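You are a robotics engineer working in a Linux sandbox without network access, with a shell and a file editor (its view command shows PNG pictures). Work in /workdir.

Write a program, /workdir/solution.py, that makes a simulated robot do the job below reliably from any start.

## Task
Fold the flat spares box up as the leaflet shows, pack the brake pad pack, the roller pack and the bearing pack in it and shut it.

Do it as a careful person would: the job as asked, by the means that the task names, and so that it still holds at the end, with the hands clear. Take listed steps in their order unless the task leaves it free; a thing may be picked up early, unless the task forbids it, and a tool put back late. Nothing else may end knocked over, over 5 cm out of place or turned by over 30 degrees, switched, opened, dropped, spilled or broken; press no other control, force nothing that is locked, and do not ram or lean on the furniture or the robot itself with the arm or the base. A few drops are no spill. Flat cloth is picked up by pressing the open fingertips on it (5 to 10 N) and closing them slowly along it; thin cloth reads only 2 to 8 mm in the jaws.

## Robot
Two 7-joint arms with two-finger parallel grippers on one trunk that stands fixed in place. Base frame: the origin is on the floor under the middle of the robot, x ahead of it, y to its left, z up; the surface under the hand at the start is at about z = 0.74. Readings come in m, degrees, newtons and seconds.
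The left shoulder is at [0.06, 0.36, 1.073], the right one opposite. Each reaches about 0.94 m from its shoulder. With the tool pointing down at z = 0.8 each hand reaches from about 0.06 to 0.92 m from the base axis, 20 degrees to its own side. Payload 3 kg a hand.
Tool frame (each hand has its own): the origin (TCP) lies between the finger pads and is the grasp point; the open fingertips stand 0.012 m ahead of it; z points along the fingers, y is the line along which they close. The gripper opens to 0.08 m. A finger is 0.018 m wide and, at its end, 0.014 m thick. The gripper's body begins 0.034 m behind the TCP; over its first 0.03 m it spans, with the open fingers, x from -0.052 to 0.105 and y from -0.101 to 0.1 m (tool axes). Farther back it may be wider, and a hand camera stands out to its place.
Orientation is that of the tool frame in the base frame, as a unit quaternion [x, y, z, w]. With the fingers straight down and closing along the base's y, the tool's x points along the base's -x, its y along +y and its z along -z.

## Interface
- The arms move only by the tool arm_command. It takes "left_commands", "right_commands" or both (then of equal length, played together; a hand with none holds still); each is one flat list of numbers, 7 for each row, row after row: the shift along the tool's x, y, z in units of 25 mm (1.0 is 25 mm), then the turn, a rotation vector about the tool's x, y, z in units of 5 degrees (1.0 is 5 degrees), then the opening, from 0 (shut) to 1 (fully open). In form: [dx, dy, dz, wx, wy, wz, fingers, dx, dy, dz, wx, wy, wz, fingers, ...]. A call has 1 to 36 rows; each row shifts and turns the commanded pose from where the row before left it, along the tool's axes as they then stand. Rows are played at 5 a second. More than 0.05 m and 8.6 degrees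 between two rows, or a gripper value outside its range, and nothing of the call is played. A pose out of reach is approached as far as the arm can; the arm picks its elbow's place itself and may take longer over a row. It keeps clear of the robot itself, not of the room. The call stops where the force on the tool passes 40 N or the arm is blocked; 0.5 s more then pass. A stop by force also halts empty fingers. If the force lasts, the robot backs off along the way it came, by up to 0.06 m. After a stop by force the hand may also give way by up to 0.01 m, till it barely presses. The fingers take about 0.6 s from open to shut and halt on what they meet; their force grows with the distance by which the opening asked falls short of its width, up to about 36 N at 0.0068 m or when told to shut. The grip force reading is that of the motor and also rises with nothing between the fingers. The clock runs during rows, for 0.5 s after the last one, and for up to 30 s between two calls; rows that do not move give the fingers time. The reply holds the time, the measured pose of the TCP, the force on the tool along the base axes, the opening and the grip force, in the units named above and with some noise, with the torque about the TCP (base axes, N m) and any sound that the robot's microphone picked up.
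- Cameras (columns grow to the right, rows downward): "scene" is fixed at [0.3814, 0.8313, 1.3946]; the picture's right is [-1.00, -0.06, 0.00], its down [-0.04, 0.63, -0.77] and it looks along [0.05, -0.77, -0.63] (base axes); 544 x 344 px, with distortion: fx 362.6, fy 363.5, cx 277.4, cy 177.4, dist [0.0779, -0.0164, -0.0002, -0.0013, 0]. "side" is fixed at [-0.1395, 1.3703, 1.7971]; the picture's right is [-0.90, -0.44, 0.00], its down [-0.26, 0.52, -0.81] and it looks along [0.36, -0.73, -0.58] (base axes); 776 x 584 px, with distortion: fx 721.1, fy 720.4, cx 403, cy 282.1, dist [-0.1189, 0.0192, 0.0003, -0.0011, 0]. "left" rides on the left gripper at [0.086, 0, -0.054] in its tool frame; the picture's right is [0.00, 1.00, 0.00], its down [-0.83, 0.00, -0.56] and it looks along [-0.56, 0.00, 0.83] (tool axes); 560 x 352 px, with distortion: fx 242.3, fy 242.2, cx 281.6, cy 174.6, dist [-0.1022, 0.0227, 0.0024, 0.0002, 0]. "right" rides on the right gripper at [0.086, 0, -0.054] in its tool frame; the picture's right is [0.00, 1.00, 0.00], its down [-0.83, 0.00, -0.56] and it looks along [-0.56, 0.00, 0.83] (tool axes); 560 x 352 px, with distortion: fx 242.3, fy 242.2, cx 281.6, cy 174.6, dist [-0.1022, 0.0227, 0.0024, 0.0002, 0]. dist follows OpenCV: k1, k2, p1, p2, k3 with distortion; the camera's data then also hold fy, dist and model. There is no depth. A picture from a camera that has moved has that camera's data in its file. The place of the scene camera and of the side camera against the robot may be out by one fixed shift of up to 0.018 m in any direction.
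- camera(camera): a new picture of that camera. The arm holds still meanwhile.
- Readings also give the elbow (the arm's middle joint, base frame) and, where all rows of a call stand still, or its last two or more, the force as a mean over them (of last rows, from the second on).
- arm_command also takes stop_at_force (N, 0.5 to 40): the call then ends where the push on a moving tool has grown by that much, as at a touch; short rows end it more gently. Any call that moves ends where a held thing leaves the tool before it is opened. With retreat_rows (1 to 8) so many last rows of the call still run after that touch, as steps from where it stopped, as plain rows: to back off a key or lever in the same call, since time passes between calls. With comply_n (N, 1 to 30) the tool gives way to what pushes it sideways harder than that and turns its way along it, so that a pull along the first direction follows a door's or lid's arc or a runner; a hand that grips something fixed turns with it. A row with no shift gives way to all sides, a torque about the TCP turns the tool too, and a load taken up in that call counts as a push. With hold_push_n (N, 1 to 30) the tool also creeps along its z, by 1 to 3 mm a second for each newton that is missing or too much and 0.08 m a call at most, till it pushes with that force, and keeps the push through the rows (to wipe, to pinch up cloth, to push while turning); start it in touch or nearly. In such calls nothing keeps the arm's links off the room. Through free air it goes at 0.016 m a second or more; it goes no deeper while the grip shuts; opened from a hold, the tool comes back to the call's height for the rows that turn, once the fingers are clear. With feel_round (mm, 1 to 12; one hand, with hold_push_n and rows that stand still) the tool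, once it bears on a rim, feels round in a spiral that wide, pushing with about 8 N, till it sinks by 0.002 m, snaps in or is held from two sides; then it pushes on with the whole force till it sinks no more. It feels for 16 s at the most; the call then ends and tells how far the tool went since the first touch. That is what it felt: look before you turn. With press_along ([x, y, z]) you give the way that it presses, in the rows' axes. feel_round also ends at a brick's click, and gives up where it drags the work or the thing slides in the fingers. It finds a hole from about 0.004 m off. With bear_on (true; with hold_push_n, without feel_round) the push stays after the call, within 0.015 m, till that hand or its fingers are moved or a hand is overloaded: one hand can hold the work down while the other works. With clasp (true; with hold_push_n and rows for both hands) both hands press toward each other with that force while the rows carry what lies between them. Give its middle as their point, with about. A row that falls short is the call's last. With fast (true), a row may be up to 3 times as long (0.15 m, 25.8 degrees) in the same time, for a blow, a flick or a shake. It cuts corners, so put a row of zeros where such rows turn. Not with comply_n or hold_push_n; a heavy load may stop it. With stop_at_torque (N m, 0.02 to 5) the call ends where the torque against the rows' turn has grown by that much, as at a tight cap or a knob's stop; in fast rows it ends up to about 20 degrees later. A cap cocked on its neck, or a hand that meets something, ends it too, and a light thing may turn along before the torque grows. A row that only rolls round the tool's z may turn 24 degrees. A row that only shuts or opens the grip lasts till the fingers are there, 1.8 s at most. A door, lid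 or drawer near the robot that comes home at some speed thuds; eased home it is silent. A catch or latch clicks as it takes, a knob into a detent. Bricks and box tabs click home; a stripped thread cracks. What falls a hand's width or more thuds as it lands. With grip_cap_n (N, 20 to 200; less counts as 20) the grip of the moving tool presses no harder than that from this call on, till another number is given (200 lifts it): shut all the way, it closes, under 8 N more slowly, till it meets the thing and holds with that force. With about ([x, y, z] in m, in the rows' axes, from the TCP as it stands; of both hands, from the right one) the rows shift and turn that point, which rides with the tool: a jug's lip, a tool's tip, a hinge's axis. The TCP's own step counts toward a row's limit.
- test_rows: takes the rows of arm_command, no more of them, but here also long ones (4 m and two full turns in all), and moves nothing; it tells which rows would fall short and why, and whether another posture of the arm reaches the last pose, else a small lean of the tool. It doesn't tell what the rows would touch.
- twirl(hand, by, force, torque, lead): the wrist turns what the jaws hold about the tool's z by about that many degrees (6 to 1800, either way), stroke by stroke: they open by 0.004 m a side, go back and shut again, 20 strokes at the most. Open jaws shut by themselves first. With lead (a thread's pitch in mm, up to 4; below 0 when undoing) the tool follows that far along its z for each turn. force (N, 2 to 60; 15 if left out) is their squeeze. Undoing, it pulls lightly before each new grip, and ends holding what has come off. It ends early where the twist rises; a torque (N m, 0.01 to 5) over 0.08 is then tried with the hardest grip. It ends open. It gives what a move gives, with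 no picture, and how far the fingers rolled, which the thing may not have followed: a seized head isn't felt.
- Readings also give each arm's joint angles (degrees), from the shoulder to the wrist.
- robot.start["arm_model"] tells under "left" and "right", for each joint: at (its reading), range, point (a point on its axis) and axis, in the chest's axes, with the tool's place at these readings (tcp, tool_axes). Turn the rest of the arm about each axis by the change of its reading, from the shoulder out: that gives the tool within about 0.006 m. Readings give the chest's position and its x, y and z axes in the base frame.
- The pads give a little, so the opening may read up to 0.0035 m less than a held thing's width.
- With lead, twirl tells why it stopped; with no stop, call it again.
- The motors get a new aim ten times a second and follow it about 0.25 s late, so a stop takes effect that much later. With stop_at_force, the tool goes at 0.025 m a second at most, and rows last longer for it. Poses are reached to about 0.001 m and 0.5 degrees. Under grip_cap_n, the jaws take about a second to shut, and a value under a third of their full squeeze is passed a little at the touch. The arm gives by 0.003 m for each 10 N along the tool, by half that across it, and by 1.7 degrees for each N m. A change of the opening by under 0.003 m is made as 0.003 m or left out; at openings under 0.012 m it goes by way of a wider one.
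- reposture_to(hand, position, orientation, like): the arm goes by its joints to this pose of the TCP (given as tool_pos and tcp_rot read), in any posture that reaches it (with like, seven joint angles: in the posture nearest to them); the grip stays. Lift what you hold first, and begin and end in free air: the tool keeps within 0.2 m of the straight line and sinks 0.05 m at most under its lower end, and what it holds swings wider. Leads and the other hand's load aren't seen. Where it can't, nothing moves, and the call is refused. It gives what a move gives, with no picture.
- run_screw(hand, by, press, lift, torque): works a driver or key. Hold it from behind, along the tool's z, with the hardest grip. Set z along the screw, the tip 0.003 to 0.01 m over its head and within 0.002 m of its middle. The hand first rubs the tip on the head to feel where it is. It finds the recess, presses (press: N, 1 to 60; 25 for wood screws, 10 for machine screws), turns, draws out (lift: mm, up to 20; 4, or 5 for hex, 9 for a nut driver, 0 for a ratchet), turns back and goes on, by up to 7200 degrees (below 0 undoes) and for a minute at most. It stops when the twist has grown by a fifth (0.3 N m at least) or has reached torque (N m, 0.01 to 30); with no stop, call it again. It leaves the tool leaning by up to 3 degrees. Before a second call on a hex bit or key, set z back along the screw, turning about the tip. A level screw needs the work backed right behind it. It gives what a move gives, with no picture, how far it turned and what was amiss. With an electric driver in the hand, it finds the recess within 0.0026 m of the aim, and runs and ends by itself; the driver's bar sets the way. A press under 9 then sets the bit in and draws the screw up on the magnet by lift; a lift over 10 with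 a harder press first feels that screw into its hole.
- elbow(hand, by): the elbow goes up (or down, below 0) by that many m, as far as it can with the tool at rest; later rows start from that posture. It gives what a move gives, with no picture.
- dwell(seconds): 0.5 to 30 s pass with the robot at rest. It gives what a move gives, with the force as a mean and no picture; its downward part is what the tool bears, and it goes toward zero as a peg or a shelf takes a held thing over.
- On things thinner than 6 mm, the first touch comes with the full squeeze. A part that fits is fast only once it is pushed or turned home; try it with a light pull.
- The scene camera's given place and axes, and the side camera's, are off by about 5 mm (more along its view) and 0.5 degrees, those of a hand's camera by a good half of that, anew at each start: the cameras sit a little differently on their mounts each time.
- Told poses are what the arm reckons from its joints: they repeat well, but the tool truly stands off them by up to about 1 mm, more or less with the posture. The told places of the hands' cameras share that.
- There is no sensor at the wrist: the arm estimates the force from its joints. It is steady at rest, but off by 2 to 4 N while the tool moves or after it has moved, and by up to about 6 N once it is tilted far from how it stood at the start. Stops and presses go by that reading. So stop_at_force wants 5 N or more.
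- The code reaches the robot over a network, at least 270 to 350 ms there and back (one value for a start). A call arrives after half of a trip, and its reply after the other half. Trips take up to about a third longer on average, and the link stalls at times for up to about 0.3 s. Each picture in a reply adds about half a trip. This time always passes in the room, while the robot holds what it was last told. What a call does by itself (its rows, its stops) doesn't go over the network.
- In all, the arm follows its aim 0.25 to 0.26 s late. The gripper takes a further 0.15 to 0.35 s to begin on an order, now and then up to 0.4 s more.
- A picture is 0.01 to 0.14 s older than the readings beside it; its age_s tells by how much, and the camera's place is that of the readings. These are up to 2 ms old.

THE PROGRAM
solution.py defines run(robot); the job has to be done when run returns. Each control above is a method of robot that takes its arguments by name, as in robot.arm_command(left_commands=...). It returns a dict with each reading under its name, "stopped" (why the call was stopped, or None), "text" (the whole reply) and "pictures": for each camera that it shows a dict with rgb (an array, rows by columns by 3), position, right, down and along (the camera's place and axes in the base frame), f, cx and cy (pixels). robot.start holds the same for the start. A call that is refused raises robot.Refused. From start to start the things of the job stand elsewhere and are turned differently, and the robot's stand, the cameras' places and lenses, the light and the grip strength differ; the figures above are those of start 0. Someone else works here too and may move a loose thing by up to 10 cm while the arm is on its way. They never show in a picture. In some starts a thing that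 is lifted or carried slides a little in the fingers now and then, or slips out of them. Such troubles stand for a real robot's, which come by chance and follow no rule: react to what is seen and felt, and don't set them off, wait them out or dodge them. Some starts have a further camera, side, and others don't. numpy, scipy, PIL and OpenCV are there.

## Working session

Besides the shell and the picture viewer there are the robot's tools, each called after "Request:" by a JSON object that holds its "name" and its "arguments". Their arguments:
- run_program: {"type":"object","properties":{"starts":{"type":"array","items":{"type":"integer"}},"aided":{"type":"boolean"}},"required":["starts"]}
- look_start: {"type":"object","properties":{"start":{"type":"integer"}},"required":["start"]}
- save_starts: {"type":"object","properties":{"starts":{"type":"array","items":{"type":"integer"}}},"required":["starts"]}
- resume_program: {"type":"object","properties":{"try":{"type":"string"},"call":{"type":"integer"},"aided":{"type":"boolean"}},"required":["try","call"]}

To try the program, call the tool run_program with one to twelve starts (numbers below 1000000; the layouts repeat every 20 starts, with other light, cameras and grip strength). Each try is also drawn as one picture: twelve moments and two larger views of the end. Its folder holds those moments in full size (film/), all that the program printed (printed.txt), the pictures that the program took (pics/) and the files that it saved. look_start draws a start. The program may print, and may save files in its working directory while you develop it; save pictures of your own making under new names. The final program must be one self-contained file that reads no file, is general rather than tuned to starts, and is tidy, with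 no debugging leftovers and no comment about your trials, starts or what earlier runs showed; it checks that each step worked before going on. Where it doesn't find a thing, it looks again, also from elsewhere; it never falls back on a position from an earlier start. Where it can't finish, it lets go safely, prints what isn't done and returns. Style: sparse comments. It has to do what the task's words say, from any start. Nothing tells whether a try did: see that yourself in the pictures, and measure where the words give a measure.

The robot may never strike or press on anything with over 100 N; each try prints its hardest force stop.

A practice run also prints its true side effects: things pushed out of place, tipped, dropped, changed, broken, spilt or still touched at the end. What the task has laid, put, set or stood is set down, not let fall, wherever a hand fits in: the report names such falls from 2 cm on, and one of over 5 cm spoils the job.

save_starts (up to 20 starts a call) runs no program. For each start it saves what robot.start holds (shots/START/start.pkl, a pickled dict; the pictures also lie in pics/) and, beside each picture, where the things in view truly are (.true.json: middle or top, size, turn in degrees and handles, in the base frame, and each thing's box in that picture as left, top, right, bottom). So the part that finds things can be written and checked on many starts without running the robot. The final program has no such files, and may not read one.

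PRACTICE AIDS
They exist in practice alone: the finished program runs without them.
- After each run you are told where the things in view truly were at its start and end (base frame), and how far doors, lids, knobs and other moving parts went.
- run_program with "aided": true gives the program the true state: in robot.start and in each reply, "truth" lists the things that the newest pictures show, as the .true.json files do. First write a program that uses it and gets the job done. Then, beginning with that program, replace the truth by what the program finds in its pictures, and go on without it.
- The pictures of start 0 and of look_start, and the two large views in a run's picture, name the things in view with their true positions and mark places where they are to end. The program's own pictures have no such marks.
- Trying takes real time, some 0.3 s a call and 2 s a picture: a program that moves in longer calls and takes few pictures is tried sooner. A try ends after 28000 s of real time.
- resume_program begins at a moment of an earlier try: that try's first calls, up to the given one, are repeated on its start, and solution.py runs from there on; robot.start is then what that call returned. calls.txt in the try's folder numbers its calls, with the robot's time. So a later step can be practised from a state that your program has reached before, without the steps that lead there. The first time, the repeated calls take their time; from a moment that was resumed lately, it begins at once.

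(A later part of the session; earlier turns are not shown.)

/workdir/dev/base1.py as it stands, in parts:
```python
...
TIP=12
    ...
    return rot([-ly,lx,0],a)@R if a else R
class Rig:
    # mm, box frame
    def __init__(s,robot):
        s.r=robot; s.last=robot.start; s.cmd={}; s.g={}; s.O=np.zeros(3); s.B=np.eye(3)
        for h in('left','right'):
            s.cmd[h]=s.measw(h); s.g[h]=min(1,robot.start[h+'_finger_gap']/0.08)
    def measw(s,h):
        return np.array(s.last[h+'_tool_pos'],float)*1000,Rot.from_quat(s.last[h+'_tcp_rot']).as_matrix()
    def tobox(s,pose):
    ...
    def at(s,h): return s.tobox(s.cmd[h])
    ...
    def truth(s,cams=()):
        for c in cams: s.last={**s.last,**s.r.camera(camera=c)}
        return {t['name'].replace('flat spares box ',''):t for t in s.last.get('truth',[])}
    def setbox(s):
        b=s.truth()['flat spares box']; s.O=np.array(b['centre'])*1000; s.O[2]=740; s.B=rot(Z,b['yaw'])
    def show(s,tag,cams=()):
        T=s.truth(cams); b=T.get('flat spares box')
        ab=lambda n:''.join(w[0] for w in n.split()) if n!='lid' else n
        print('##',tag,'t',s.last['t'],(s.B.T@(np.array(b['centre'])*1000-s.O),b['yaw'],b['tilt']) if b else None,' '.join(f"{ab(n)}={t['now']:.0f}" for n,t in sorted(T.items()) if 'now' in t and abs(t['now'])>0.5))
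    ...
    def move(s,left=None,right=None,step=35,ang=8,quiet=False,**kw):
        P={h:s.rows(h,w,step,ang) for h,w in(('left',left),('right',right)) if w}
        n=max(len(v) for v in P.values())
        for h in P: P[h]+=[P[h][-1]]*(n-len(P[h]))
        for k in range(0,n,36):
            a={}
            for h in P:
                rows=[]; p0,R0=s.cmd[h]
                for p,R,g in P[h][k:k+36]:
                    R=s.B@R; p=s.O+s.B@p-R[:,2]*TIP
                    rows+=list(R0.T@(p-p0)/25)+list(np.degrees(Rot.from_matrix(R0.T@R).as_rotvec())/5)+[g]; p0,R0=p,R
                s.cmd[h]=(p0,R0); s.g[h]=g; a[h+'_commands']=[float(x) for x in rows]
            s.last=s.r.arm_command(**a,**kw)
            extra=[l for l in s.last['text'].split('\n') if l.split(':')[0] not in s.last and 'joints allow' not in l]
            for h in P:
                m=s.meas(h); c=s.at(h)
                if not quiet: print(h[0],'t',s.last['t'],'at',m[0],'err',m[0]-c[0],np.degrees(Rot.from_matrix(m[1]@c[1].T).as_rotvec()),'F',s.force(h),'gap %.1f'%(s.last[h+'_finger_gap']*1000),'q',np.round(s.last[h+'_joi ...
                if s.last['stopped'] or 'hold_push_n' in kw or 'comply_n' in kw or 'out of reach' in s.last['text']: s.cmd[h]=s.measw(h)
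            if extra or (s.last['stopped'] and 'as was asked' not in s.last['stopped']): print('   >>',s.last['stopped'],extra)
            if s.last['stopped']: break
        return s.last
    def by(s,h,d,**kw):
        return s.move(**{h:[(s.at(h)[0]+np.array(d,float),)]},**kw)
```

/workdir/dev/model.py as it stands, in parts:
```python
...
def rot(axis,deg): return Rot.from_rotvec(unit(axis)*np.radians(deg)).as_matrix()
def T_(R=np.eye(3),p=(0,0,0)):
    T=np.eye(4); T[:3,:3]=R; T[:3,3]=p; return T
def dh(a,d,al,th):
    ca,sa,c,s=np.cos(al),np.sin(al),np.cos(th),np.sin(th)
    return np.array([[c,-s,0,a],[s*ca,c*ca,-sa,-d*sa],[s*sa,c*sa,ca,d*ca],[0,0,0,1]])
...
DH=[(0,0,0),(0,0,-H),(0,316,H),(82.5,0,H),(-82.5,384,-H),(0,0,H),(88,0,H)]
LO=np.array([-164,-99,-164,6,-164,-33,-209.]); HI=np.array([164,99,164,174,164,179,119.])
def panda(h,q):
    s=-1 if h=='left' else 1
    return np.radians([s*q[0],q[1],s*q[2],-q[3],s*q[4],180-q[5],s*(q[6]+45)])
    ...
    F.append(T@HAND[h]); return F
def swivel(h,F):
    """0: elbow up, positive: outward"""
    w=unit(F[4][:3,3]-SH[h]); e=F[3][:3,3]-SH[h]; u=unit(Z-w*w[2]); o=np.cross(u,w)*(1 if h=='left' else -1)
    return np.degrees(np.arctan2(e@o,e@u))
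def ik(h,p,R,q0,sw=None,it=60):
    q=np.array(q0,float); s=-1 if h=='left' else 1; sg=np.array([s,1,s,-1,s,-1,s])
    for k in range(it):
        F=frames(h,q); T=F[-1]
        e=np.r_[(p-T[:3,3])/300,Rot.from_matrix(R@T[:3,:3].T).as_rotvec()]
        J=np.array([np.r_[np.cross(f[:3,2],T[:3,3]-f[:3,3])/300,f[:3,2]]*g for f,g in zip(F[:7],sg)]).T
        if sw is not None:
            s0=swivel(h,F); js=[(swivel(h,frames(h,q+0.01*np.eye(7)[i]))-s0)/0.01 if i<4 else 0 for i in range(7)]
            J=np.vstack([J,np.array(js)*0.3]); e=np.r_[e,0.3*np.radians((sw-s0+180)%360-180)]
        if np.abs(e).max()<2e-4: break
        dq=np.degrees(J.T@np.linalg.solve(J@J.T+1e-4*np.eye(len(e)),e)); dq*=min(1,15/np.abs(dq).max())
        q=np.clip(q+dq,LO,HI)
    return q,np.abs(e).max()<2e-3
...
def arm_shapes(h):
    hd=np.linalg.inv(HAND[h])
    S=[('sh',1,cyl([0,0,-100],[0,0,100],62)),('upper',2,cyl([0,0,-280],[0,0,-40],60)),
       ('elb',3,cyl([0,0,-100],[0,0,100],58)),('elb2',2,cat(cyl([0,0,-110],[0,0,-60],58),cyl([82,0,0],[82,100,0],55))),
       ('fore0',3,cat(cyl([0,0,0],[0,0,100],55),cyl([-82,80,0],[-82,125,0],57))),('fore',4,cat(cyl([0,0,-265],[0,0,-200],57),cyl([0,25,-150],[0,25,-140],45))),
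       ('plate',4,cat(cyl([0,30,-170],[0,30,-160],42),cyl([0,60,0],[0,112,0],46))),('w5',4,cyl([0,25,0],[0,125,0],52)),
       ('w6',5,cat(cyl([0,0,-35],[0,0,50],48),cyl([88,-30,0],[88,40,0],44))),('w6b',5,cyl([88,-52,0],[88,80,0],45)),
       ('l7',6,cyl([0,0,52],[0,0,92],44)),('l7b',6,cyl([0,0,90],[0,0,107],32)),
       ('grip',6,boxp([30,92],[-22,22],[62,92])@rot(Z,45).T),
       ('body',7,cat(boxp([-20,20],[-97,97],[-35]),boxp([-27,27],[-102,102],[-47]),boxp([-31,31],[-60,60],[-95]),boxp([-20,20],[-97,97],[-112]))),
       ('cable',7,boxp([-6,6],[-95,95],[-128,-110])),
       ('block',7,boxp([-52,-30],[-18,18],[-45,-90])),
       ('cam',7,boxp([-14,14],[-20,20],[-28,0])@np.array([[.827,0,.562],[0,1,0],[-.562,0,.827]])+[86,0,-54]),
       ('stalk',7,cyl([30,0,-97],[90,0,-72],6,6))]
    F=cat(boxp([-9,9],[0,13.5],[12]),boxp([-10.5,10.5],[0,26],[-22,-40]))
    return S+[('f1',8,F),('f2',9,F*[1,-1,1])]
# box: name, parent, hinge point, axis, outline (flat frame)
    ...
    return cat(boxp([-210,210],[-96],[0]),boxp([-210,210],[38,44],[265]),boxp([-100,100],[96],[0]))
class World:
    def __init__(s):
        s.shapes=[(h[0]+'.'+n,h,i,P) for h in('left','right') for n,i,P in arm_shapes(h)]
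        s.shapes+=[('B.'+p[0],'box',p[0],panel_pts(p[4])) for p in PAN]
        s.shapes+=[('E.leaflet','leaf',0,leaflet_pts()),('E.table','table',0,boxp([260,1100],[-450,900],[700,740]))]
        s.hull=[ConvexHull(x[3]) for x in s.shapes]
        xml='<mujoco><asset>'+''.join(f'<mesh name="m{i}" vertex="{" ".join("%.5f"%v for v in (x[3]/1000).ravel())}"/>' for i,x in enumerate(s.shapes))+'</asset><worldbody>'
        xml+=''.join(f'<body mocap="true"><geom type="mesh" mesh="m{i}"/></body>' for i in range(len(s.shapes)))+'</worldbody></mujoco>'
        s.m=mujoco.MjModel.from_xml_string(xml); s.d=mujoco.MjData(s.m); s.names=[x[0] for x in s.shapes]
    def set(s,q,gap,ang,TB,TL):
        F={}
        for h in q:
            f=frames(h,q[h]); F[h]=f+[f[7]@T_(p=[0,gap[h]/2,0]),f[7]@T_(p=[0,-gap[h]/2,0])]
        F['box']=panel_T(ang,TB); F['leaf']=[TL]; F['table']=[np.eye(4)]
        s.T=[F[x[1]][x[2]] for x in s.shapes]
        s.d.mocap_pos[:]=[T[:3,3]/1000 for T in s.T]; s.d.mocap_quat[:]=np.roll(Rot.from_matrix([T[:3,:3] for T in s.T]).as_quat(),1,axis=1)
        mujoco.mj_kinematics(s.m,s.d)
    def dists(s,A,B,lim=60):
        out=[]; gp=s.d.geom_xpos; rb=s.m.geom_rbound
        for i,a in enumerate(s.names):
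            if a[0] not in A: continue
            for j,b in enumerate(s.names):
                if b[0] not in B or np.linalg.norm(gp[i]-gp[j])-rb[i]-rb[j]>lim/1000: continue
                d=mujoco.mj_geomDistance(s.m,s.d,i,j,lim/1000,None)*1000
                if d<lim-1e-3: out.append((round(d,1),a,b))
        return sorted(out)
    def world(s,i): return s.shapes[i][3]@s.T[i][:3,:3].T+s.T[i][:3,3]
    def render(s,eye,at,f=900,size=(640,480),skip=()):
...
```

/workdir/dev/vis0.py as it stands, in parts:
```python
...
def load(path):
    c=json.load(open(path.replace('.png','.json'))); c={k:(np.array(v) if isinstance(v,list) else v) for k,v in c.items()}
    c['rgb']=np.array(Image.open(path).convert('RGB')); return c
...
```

View /tmp/a.png

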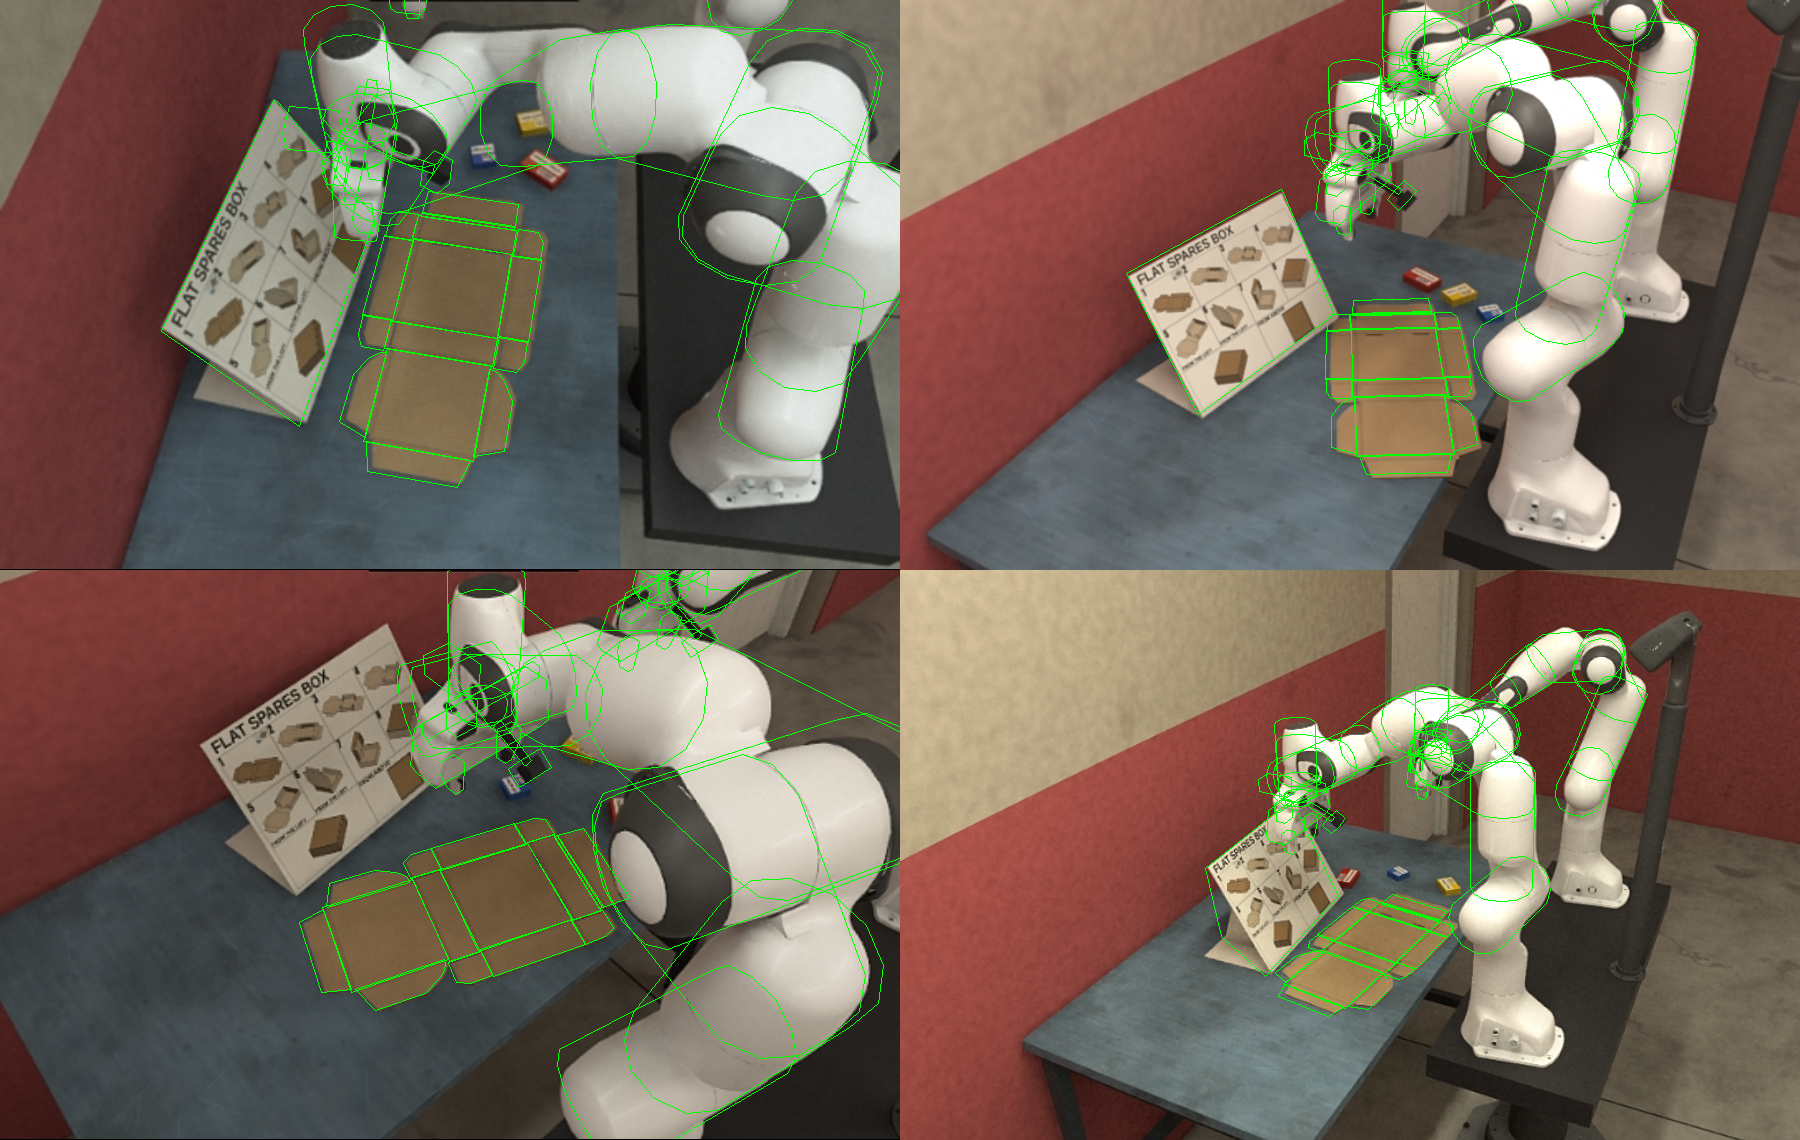

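```bash
cd /workdir; python3 - <<'EOF'
s=open('dev/model.py').read()
a=s.index('def panda'); b=s.index('def swivel')
s=s[:a]+'''def panda(q): return np.radians([q[0],q[1],q[2],-q[3],q[4],180-q[5],q[6]+45])
HAND=T_(rot(Z,135),[0,0,207]); MIR=np.diag([1.,-1,1,1])
SH={'left':np.array([60,360,1073.]),'right':np.array([60,-360,1073.])}
def frames(h,q):
    T=T_(p=SH['right']); F=[]
    for (a,d,al),th in zip(DH,panda(q)): T=T@dh(a,d,al,th); F.append(T)
    F.append(T@HAND)
    return [MIR@f@MIR for f in F] if h=='left' else F
'''+s[b:]
s=s.replace("sg=np.array([s,1,s,-1,s,-1,s])","sg=s*np.array([1,1,1,-1,1,-1,1])").replace("    hd=np.linalg.inv(HAND[h])\n","")
s=s.replace("    return S+[('f1'","    if h=='left': S=[(n,i,P*[1,-1,1]) for n,i,P in S]\n    return S+[('f1'")
s=s.replace("o=np.cross(u,w)*(1 if h=='left' else -1)","o=np.cross(u,w)*(1 if h=='left' else -1)")
open('dev/model.py','w').write(s)
EOF
cat > dev/plan.py <<'EOF'
import sys; sys.path.insert(0,'/workdir/dev')
from model import *
from PIL import Image
W=World()
def att(cam,lx=0,ly=0):
    x=rot(Z,cam)@X; R=np.column_stack([x,np.cross(-Z,x),-Z]); a=np.hypot(lx,ly)
    return rot([-ly,lx,0],a)@R if a else R
def solve(h,TB,tip,R,sw):
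    Rw=TB[:3,:3]@R; p=TB[:3,:3]@np.array(tip,float)+TB[:3,3]-12*Rw[:,2]; best=None
    for q7 in(-45,-140,50):
        q,ok=ik(h,p,Rw,[60,40,-30,120,40,55,q7],sw)
        m=min((q-LO).min(),(HI-q).min())
        if ok and(best is None or m>best[1]+1): best=(q,m)
        if best and best[1]>15: break
    return best
def check(TB,L,R,ang={},TL=T_(rot(Z,-90),[715,250,740]),show=None,tag='',nb=3):
    """L,R: (tip,att,gap,swivel)"""
    q={}; gap={}
    for h,a in(('left',L),('right',R)):
        b=solve(h,TB,a[0],a[1],a[3])
        if b is None: print(tag,h,'no IK'); return
        q[h]=b[0]; gap[h]=a[2]
    W.set(q,gap,ang,TB,TL)
    print(tag,'qL',np.round(q['left']).astype(int),'qR',np.round(q['right']).astype(int)); print('    arms',W.dists('l','r',80)[:2],'env',[d for d in W.dists('lr','E',40) if '.f' not in d[1] or 'leaf' in d[2]][:2],'box',[d for d in W.dists('lr','B',15) if d[1][2:] not in('f1','f2')][:nb])
    if show is not None: show.append(views(TB))
def views(TB):
    c=TB[:3,3]+[0,0,80]
    return np.hstack([W.render(c+e,c,f=900,size=(520,440),skip=('sh','upper','E.table','E.leaflet')) for e in([1000,0,350],[100,1000,350],[-10,0,1200])])
def save(show): Image.fromarray(np.vstack(show)).save('/tmp/a.png')
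EOF
python3 - <<'EOF'
import sys; sys.path.insert(0,'dev')
from plan import *
s=pickle.load(open('shots/0/start.pkl','rb'))
for h in SH: print(frames(h,s[h+'_joint angles'])[-1].round(2)[:3].tolist(),swivel(h,frames(h,s[h+'_joint angles'])))
TB=T_(p=[449,109,740])
# the configuration in which the arm stuck
W.set({'left':[7,26,19,141,60,11,-127],'right':[34,32,20,129,-10,25,-29]},{'left':80,'right':68},{},TB,T_(p=[2000,0,0])); print(W.dists('l','r',100)[:4])
for h,q in[('left',[78.3, -59.2, -78.1, 146.5, -63.0, 70.8, -47.5]),('right',[-13.7, 69.6, 67.2, 126.0, -86.8, 60.5, 18.8]),('right',[124,63,-62,125,81,51,-80]),('right',[46,31,9,132,-19,17,-17]),('left',[7,26,19,141,60,11,-127])]: print(swivel(h,frames(h,q)))
sh=[]
for sw in(20,45,70):
    check(TB,([45,50,3],att(0,10,10),60,sw),([-154,-45,0],att(180,0,0),0,sw),tag=sw)
    check(TB,([45,50,3],att(0,10,10),60,sw),([-80,-45,40],att(180,-10,0),0,sw),{'ls':115},tag=sw,show=sh if sw==45 else None)
save(sh)
EOF
```

```text
[[-1.0, -0.0, 0.0, 504.68], [-0.0, 1.0, -0.0, 122.36], [-0.0, -0.0, -1.0, 1051.59]] -0.6258487746177649
[[-1.0, -0.0, -0.0, 601.74], [-0.0, 1.0, -0.0, -301.64], [0.0, -0.0, -1.0, 1067.17]] -0.0022882452011811732
[(0.0, 'l.body', 'r.l7b'), (0.0, 'l.cable', 'r.body'), (0.0, 'l.plate', 'r.w6'), (1.7, 'l.w5', 'r.w6b')]
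59.82249948310723
62.48351637830978
-54.055043915840834
4.779315322697923
8.475502916497591
20 qL [ -18   36   35  134  -18   24 -150] qR [ 20  36  34 133 -53  25  98]
    arms [(60.8, 'l.w5', 'r.w6b'), (61.8, 'l.w5', 'r.w6')] env [(0.0, 'l.body', 'E.table'), (26.2, 'l.cam', 'E.leaflet')] box []
20 qL [ -18   36   35  134  -18   24 -150] qR [ 13  33  38 130 -63  30 102]
    arms [(33.0, 'l.w5', 'r.cable'), (34.0, 'l.w5', 'r.w6b')] env [(0.0, 'l.body', 'E.table'), (26.2, 'l.cam', 'E.leaflet')] box []
45 qL [ -43   55   56  130  -58   40 -124] qR [ -4  54  57 130 -77  45 110]
    arms [] env [(26.2, 'l.cam', 'E.leaflet'), (28.4, 'l.body', 'E.table')] box []
45 qL [ -43   55   56  130  -58   40 -124] qR [ -9  52  62 128 -83  51 109]
    arms [(37.3, 'l.w5', 'r.body'), (40.5, 'l.w5', 'r.cable')] env [(26.2, 'l.cam', 'E.leaflet'), (28.4, 'l.body', 'E.table')] box []
70 qL [ -55   77   68  128  -78   59 -116] qR [-16  76  70 130 -92  65 112]
    arms [] env [(26.2, 'l.cam', 'E.leaflet'), (28.4, 'l.body', 'E.table')] box []
70 qL [ -55   77   68  128  -78   59 -116] qR [-19  74  75 128 -97  71 109]
    arms [(48.7, 'l.w5', 'r.body'), (52.6, 'l.w5', 'r.cable')] env [(26.2, 'l.cam', 'E.leaflet'), (28.4, 'l.body', 'E.table')] box []
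```

View /tmp/a.png

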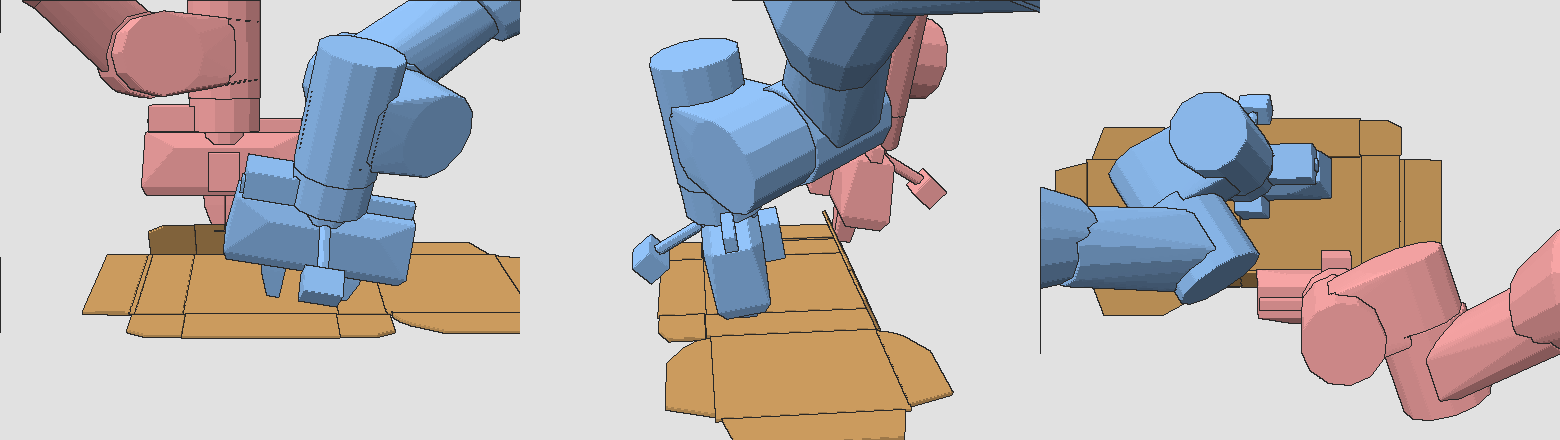

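```bash
cd /workdir; python3 - <<'EOF'
s=open('dev/model.py').read()
s=s.replace("d=mujoco.mj_geomDistance(s.m,s.d,i,j,lim/1000,None)*1000","d=cdist(s.world(i),s.world(j))")
s=s.replace("class World:",'''from scipy.optimize import nnls
def cdist(A,B):
    c=A.mean(0); A=A-c; B=B-c; w=1e5
    M=np.zeros((5,len(A)+len(B))); M[:3,:len(A)]=A.T; M[:3,len(A):]=-B.T; M[3,:len(A)]=w; M[4,len(A):]=w
    x,_=nnls(M,[0,0,0,w,w],maxiter=500); return float(np.linalg.norm(M[:3]@x))
class World:''')
open('dev/model.py','w').write(s)
k=s[s.index('def T_'):s.index('def cyl')]
b=open('dev/base1.py').read()
b=b.replace('class Rig:',k+'class Rig:')
b+='''    def posture(s,h,tip,R,sw):
        Rw=s.B@R; p=s.O+s.B@np.array(tip,float)-TIP*Rw[:,2]; best=None
        for q7 in(-45,-140,50):
            q,ok=ik(h,p,Rw,[0,50,50,125,-60,45,q7],sw); m=min((q-LO).min(),(HI-q).min())
            if ok and(best is None or m>best[1]+1): best=(q,m)
        s.last=s.r.reposture_to(hand=h,position=list(p/1000),orientation=list(Rot.from_matrix(Rw).as_quat()),like=list(best[0]))
        s.cmd[h]=s.measw(h); print('posture',h,'t',s.last['t'],np.round(best[0]),np.round(s.last[h+'_joint angles']),s.last['stopped'])
'''
b=b.replace("'q',np.round(s.last[h+'_joint angles']).astype(int))","'sw %.0f'%swivel(h,frames(h,s.last[h+'_joint angles'])))")
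open('dev/base1.py','w').write(b)
EOF
cat dev/base1.py > solution.py; cat >> solution.py <<'EOF'
def run(robot):
    g=Rig(robot); g.setbox()
    y=-45
    g.posture('left',[45,120,220],att(0,0,0),60); g.posture('right',[-160,-150,200],att(170,0,0),40)
    g.move(left=[([45,40,100],att(0,10,0),0.75),([45,40,12],)],right=[([-160,y,100],att(180,8,0),0),([-160,y,8],)])
    g.by('left',[0,0,-14],step=2,stop_at_force=6,quiet=True)
    g.move(left=[(None,)]*6,hold_push_n=22,bear_on=True)
    g.by('right',[0,0,-14],step=2,stop_at_force=5)
    g.by('right',[14,0,0],step=1,stop_at_force=5)
    g.by('right',[2.5,0,0])
    g.show('edge')
    p0=g.at('right')[0]
    def arc(a,r=53.5): return p0+[53.5-r*np.cos(np.radians(a)),0,r*np.sin(np.radians(a))]
    for a0,a1 in [(0,15),(15,30),(30,45)]:
        g.move(right=[(arc(a),) for a in np.linspace(a0,a1,4)[1:]],step=10); g.show(a1)
    if g.truth()['left side']['now']<15: return
    g.move(right=[(arc(20,62),att(180,-10,0)),([-165,y,20],)],step=8,quiet=True); g.show('released')
    g.last=robot.dwell(seconds=10); g.show('later')
    for a in [55,70,90,105,120,135,150]:
        now=g.truth()['left side']['now']
        def push(a):
            r=np.interp(a,[0,50,75],[53,52,40]); c,s=np.cos(np.radians(a)),np.sin(np.radians(a))
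            if a<60: return np.array([-91.5-r*c-1.4*s-9,y,max(3,r*s-8)])
            return np.array([-91.5-r*c-1.4*s-(9 if a<90 else 8),y,r*s+1.4-1.4*c+(-1.5 if a<130 else 0)])
        g.move(right=[(push(now-8)+[-5,0,0],)]+[(push(b),) for b in np.arange(now-8,a,5)]+[(push(a),),(None,),(None,)],step=10); g.show('push')
        g.move(right=[(push(b)+[-2,0,2],) for b in np.arange(a,max(a-50,20),-8)],step=10,quiet=True); g.show('  released')
        g.last=robot.dwell(seconds=5); g.show('  later')
EOF
```

```text
(no output)
```

Request:
{"name": "run_program", "arguments": {"starts": [2], "aided": true}}

```text
start 2: the program ran to its end; ended at 24 s after 11 calls; force stops 0; side effects: spares box is still touched; picture: runs/011_start2/film.png
truly, at the start (base frame, m): flat spares box middle [0.449, 0.109, 0.741], turned -1.0 degrees; brake pad pack middle [0.438, -0.238, 0.75], turned -107.0 degrees; flat spares box inside top [0.449, 0.111, 0.743], turned -1.0 degrees; roller pack middle [0.619, -0.097, 0.75], turned -84.0 degrees; bearing pack middle [0.553, -0.288, 0.749], turned -136.0 degrees; leaflet middle [0.822, 0.07, 0.873], turned -86.0 degrees; flat spares box right side middle [0.568, 0.108, 0.741], turned to 0.0 degrees (shut 90.0, open 0.0); flat spares box right back ear middle [0.569, 0.221, 0.741], turned to 0.0 degrees (shut 90.0, open 0.0); flat spares box right front ear middle [0.566, -0.004, 0.741], turned to -0.0 degrees (shut 90.0, open 0.0); flat spares box right lid wing middle [0.559, 0.333, 0.741], turned to 0.0 degrees (shut 90.0, open 0.0); flat spares box inner wall middle [0.448, -0.063, 0.741], turned to -0.0 degrees (shut 90.0, open 0.0); flat spares box back wall middle [0.451, 0.223, 0.741], turned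 to -0.0 degrees (shut 90.0, open 0.0); flat spares box wall top middle [0.448, -0.034, 0.741], turned to -0.0 degrees (shut 90.0, open 0.0); flat spares box front wall middle [0.448, -0.004, 0.741], turned to -0.0 degrees (shut 90.0, open 0.0); flat spares box lid middle [0.452, 0.331, 0.741], turned to 0.0 degrees (shut 90.0, open 0.0); flat spares box left front ear middle [0.33, -0.002, 0.741], turned to -0.0 degrees (shut 90.0, open 0.0)
truly, at the end (base frame, m): flat spares box middle [0.45, 0.109, 0.741], turned -1.0 degrees; brake pad pack middle [0.438, -0.238, 0.75], turned -107.0 degrees; flat spares box inside top [0.45, 0.111, 0.743], turned -1.0 degrees; roller pack middle [0.619, -0.097, 0.75], turned -84.0 degrees; bearing pack middle [0.553, -0.288, 0.749], turned -136.0 degrees; flat spares box left side middle [0.331, 0.11, 0.742], turned to 0.0 degrees (shut 90.0, open 0.0); flat spares box right side middle [0.568, 0.108, 0.741], turned to 0.1 degrees (shut 90.0, open 0.0); flat spares box left front ear middle [0.33, -0.002, 0.742], turned to -0.0 degrees (shut 90.0, open 0.0); flat spares box back wall middle [0.451, 0.222, 0.741], turned to 0.1 degrees (shut 90.0, open 0.0); flat spares box right back ear middle [0.569, 0.221, 0.742], turned to 0.1 degrees (shut 90.0, open 0.0); flat spares box front wall middle [0.448, -0.004, 0.742], turned to -0.0 degrees (shut 90.0, open 0.0); flat spares box left back ear middle [0.333, 0.223, 0.742], turned to 0.1 degrees (shut 90.0, open 0.0); flat spares box right front ear middle [0.566, -0.005, 0.742], turned to -0.0 degrees (shut 90.0, open 0.0); flat spares box wall top middle [0.448, -0.034, 0.742], turned to -0.0 degrees (shut 90.0, open 0.0); flat spares box lid middle [0.452, 0.33, 0.742],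 turned to -0.1 degrees (shut 90.0, open 0.0); flat spares box inner wall middle [0.448, -0.063, 0.742], turned to -0.0 degrees (shut 90.0, open 0.0)
truly, parts that move: flat spares box right side turns from 90 (shut) to 0 (open) degrees: 0 at the start, 0 to 0.1 on the way, 0.1 at the end; flat spares box right back ear turns from 90 (shut) to 0 (open) degrees: 0 at the start, 0 to 0.1 on the way, 0.1 at the end; flat spares box right front ear turns from 90 (shut) to 0 (open) degrees: -0 at the start, -0 to -0 on the way, -0 at the end; flat spares box right lid wing turns from 90 (shut) to 0 (open) degrees: 0 at the start, 0 to 0 on the way, 0 at the end; flat spares box inner wall turns from 90 (shut) to 0 (open) degrees: -0 at the start, -0 to -0 on the way, -0 at the end; flat spares box back wall turns from 90 (shut) to 0 (open) degrees: -0 at the start, -0 to 0.1 on the way, 0.1 at the end; flat spares box wall top turns from 90 (shut) to 0 (open) degrees: -0 at the start, -0 to -0 on the way, -0 at the end; flat spares box front wall turns from 90 (shut) to 0 (open) degrees: -0 at the start, -0 to -0 on the way, -0 at the end
posture left t 4.3 [ -77.   58.  100.  138.  -61.   73. -121.] [ -77.   57.  100.  138.  -60.   72. -122.] None
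posture right t 8.3 [-57.  41. 109. 152. -49.  56. 101.] [-58.  40. 110. 152. -48.  55. 101.] None
l t 10.7 at [44.4 39.7 11.8] err [-0.6 -0.3 -0.2] [-0.3 -0.   0.1] F [ 0.7  1.1 -2.4] gap 60.1 sw 59
r t 10.7 at [-161.4  -44.     7.8] err [-1.4  1.  -0.2] [-0.2  0.3  0.4] F [ 3.1 -0.4  0.4] gap 0.0 sw 40
l t 14.6 at [44.5 39.2  4.6] err [-0.  -0.2 -0.6] [ 0.1 -0.5 -0. ] F [-1.7  4.3 19.9] gap 60.3 sw 58
r t 16.5 at [-161.7  -44.8    1.4] err [-1.7  0.2  7.4] [-0.   0.1  0.3] F [ 1.3 -0.9  1.1] gap 0.0 sw 40
r t 18.8 at [-156.4  -44.7    1.5] err [-8.7  0.1  0.1] [-0.  0. -0.] F [ 1.7  0.6 -0.3] gap 0.0 sw 40
r t 19.8 at [-153.7  -44.6    1.2] err [ 0.2  0.1 -0.3] [-0.  0. -0.] F [1.2 0.8 1.5] gap 0.0 sw 40
## edge t 19.8 (array([1., 0., 1.]), -1.0, 0) 
r t 21.3 at [-151.6  -43.9   14.9] err [ 0.6  0.8 -0.4] [-0.  0. -0.] F [ 2.1  1.7 -0.4] gap 0.0 sw 40
## 15 t 21.3 (array([1., 0., 1.]), -1.0, 0) 
r t 22.7 at [-146.6  -44.4   28.1] err [ 0.1  0.4 -0.1] [-0.  0. -0.] F [ 2.  -0.5  0.3] gap 0.0 sw 39
## 30 t 22.7 (array([1., 0., 1.]), -1.0, 0) 
r t 24.1 at [-138.   -44.    39.3] err [ 0.3  0.7 -0. ] [-0.  0. -0.] F [ 2.7  0.9 -0.4] gap 0.0 sw 39
## 45 t 24.1 (array([1., 0., 1.]), -1.0, 0)
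```

```bash
cd /workdir; head -c -2400 $(ls -d runs/* | tail -1)/printed.txt
```

```text
(no output)
```

```bash
cd /workdir; python3 - <<'EOF'
s=open('solution.py').read()
s=s.replace("""    g.by('right',[14,0,0],step=1,stop_at_force=5)
    g.by('right',[2.5,0,0])
""","""    g.move(right=[([-149.5,y,g.at('right')[0][2]],)],step=2)
""")
open('solution.py','w').write(s)
EOF
```

```text
(no output)
```

Request:
{"name": "run_program", "arguments": {"starts": [2], "aided": true}}

```text
start 2: the program ran to its end; ended at 23 s after 10 calls; force stops 0; side effects: spares box is still touched; picture: runs/012_start2/film.png
truly, at the start (base frame, m): flat spares box middle [0.449, 0.109, 0.741], turned -1.0 degrees; brake pad pack middle [0.438, -0.238, 0.75], turned -107.0 degrees; flat spares box inside top [0.449, 0.111, 0.743], turned -1.0 degrees; roller pack middle [0.619, -0.097, 0.75], turned -84.0 degrees; bearing pack middle [0.553, -0.288, 0.749], turned -136.0 degrees; leaflet middle [0.822, 0.07, 0.873], turned -86.0 degrees; flat spares box right side middle [0.568, 0.108, 0.741], turned to 0.0 degrees (shut 90.0, open 0.0); flat spares box right back ear middle [0.569, 0.221, 0.741], turned to 0.0 degrees (shut 90.0, open 0.0); flat spares box right front ear middle [0.566, -0.004, 0.741], turned to -0.0 degrees (shut 90.0, open 0.0); flat spares box right lid wing middle [0.559, 0.333, 0.741], turned to 0.0 degrees (shut 90.0, open 0.0); flat spares box inner wall middle [0.448, -0.063, 0.741], turned to -0.0 degrees (shut 90.0, open 0.0); flat spares box back wall middle [0.451, 0.223, 0.741], turned to -0.0 degrees (shut 90.0, open 0.0); flat spares box wall top middle [0.448, -0.034, 0.741], turned to -0.0 degrees (shut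 90.0, open 0.0); flat spares box front wall middle [0.448, -0.004, 0.741], turned to -0.0 degrees (shut 90.0, open 0.0); flat spares box lid middle [0.452, 0.331, 0.741], turned to 0.0 degrees (shut 90.0, open 0.0); flat spares box left front ear middle [0.33, -0.002, 0.741], turned to -0.0 degrees (shut 90.0, open 0.0)
truly, at the end (base frame, m): flat spares box middle [0.45, 0.109, 0.741], turned 0.0 degrees; brake pad pack middle [0.438, -0.238, 0.75], turned -107.0 degrees; flat spares box inside top [0.45, 0.111, 0.743], turned 0.0 degrees; roller pack middle [0.619, -0.097, 0.75], turned -84.0 degrees; bearing pack middle [0.553, -0.288, 0.749], turned -136.0 degrees; flat spares box left side middle [0.332, 0.11, 0.742], turned to 0.3 degrees (shut 90.0, open 0.0); flat spares box right side middle [0.568, 0.108, 0.741], turned to 0.1 degrees (shut 90.0, open 0.0); flat spares box left front ear middle [0.331, -0.003, 0.742], turned to -0.0 degrees (shut 90.0, open 0.0); flat spares box back wall middle [0.451, 0.222, 0.741], turned to 0.1 degrees (shut 90.0, open 0.0); flat spares box right back ear middle [0.569, 0.221, 0.742], turned to 0.1 degrees (shut 90.0, open 0.0); flat spares box front wall middle [0.449, -0.004, 0.742], turned to -0.0 degrees (shut 90.0, open 0.0); flat spares box left back ear middle [0.333, 0.223, 0.742], turned to 0.1 degrees (shut 90.0, open 0.0); flat spares box right front ear middle [0.567, -0.004, 0.742], turned to -0.0 degrees (shut 90.0, open 0.0); flat spares box wall top middle [0.449, -0.034, 0.742], turned to -0.0 degrees (shut 90.0, open 0.0); flat spares box lid middle [0.452, 0.33, 0.742], turned to -0.1 degrees (shut 90.0, open 0.0); flat spares box inner wall middle [0.448, -0.064, 0.742], turned to -0.0 degrees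 (shut 90.0, open 0.0)
truly, parts that move: flat spares box right side turns from 90 (shut) to 0 (open) degrees: 0 at the start, 0 to 0.1 on the way, 0.1 at the end; flat spares box right back ear turns from 90 (shut) to 0 (open) degrees: 0 at the start, 0 to 0.1 on the way, 0.1 at the end; flat spares box right front ear turns from 90 (shut) to 0 (open) degrees: -0 at the start, -0 to -0 on the way, -0 at the end; flat spares box right lid wing turns from 90 (shut) to 0 (open) degrees: 0 at the start, 0 to 0 on the way, 0 at the end; flat spares box inner wall turns from 90 (shut) to 0 (open) degrees: -0 at the start, -0 to -0 on the way, -0 at the end; flat spares box back wall turns from 90 (shut) to 0 (open) degrees: -0 at the start, -0 to 0.1 on the way, 0.1 at the end; flat spares box wall top turns from 90 (shut) to 0 (open) degrees: -0 at the start, -0 to -0 on the way, -0 at the end; flat spares box front wall turns from 90 (shut) to 0 (open) degrees: -0 at the start, -0 to -0 on the way, -0 at the end
posture left t 4.3 [ -77.   58.  100.  138.  -61.   73. -121.] [ -77.   57.  100.  138.  -60.   72. -122.] None
posture right t 8.3 [-57.  41. 109. 152. -49.  56. 101.] [-58.  40. 110. 152. -48.  55. 101.] None
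l t 10.7 at [44.9 39.4 11.7] err [-0.1 -0.6 -0.3] [-0.2  0.1 -0. ] F [ 0.6  1.1 -2.3] gap 60.1 sw 59
r t 10.7 at [-161.2  -44.2    7. ] err [-1.2  0.8 -1. ] [-0.2  0.3  0.4] F [ 3.1 -0.3  0.4] gap 0.0 sw 40
l t 14.7 at [44.6 39.8  4.5] err [-0.   0.  -0.9] [ 0.1 -0.5 -0. ] F [-2.3  4.6 19.7] gap 60.3 sw 58
r t 16.4 at [-161.6  -44.9    1.3] err [-1.6  0.1  7.3] [-0.2  0.1  0.3] F [ 1.2 -0.6  0.3] gap 0.0 sw 40
r t 18.7 at [-152.5  -44.7    1.4] err [-3.   0.3  0.1] [0.  0.2 0.2] F [-5.3 -1.7  3.8] gap 0.0 sw 40
## edge t 18.7 (array([1., 0., 1.]), -1.0, 0) 
r t 20.1 at [-147.5  -44.1   15. ] err [ 0.2  0.9 -0.1] [ 0.1  0.1 -0. ] F [ 0.4 -0.1 -1.4] gap 0.0 sw 39
## 15 t 20.1 (array([1., 0., 1.]), 0.0, 0) 
r t 21.5 at [-142.1  -44.4   27.8] err [ 0.3  0.6 -0.2] [ 0.1  0.1 -0. ] F [ 1.9  0.7 -0.6] gap 0.0 sw 39
## 30 t 21.5 (array([1., 0., 1.]), 0.0, 0) 
r t 23.0 at [-133.7  -44.3   39. ] err [ 0.2  0.7 -0.1] [ 0.1  0.1 -0. ] F [0.8 0.1 0. ] gap 0.0 sw 39
## 45 t 23.0 (array([1., 0., 1.]), 0.0, 0)
```

```bash
cd /workdir; head -c -2400 $(ls -d runs/* | tail -1)/printed.txt
```

```text
(no output)
```

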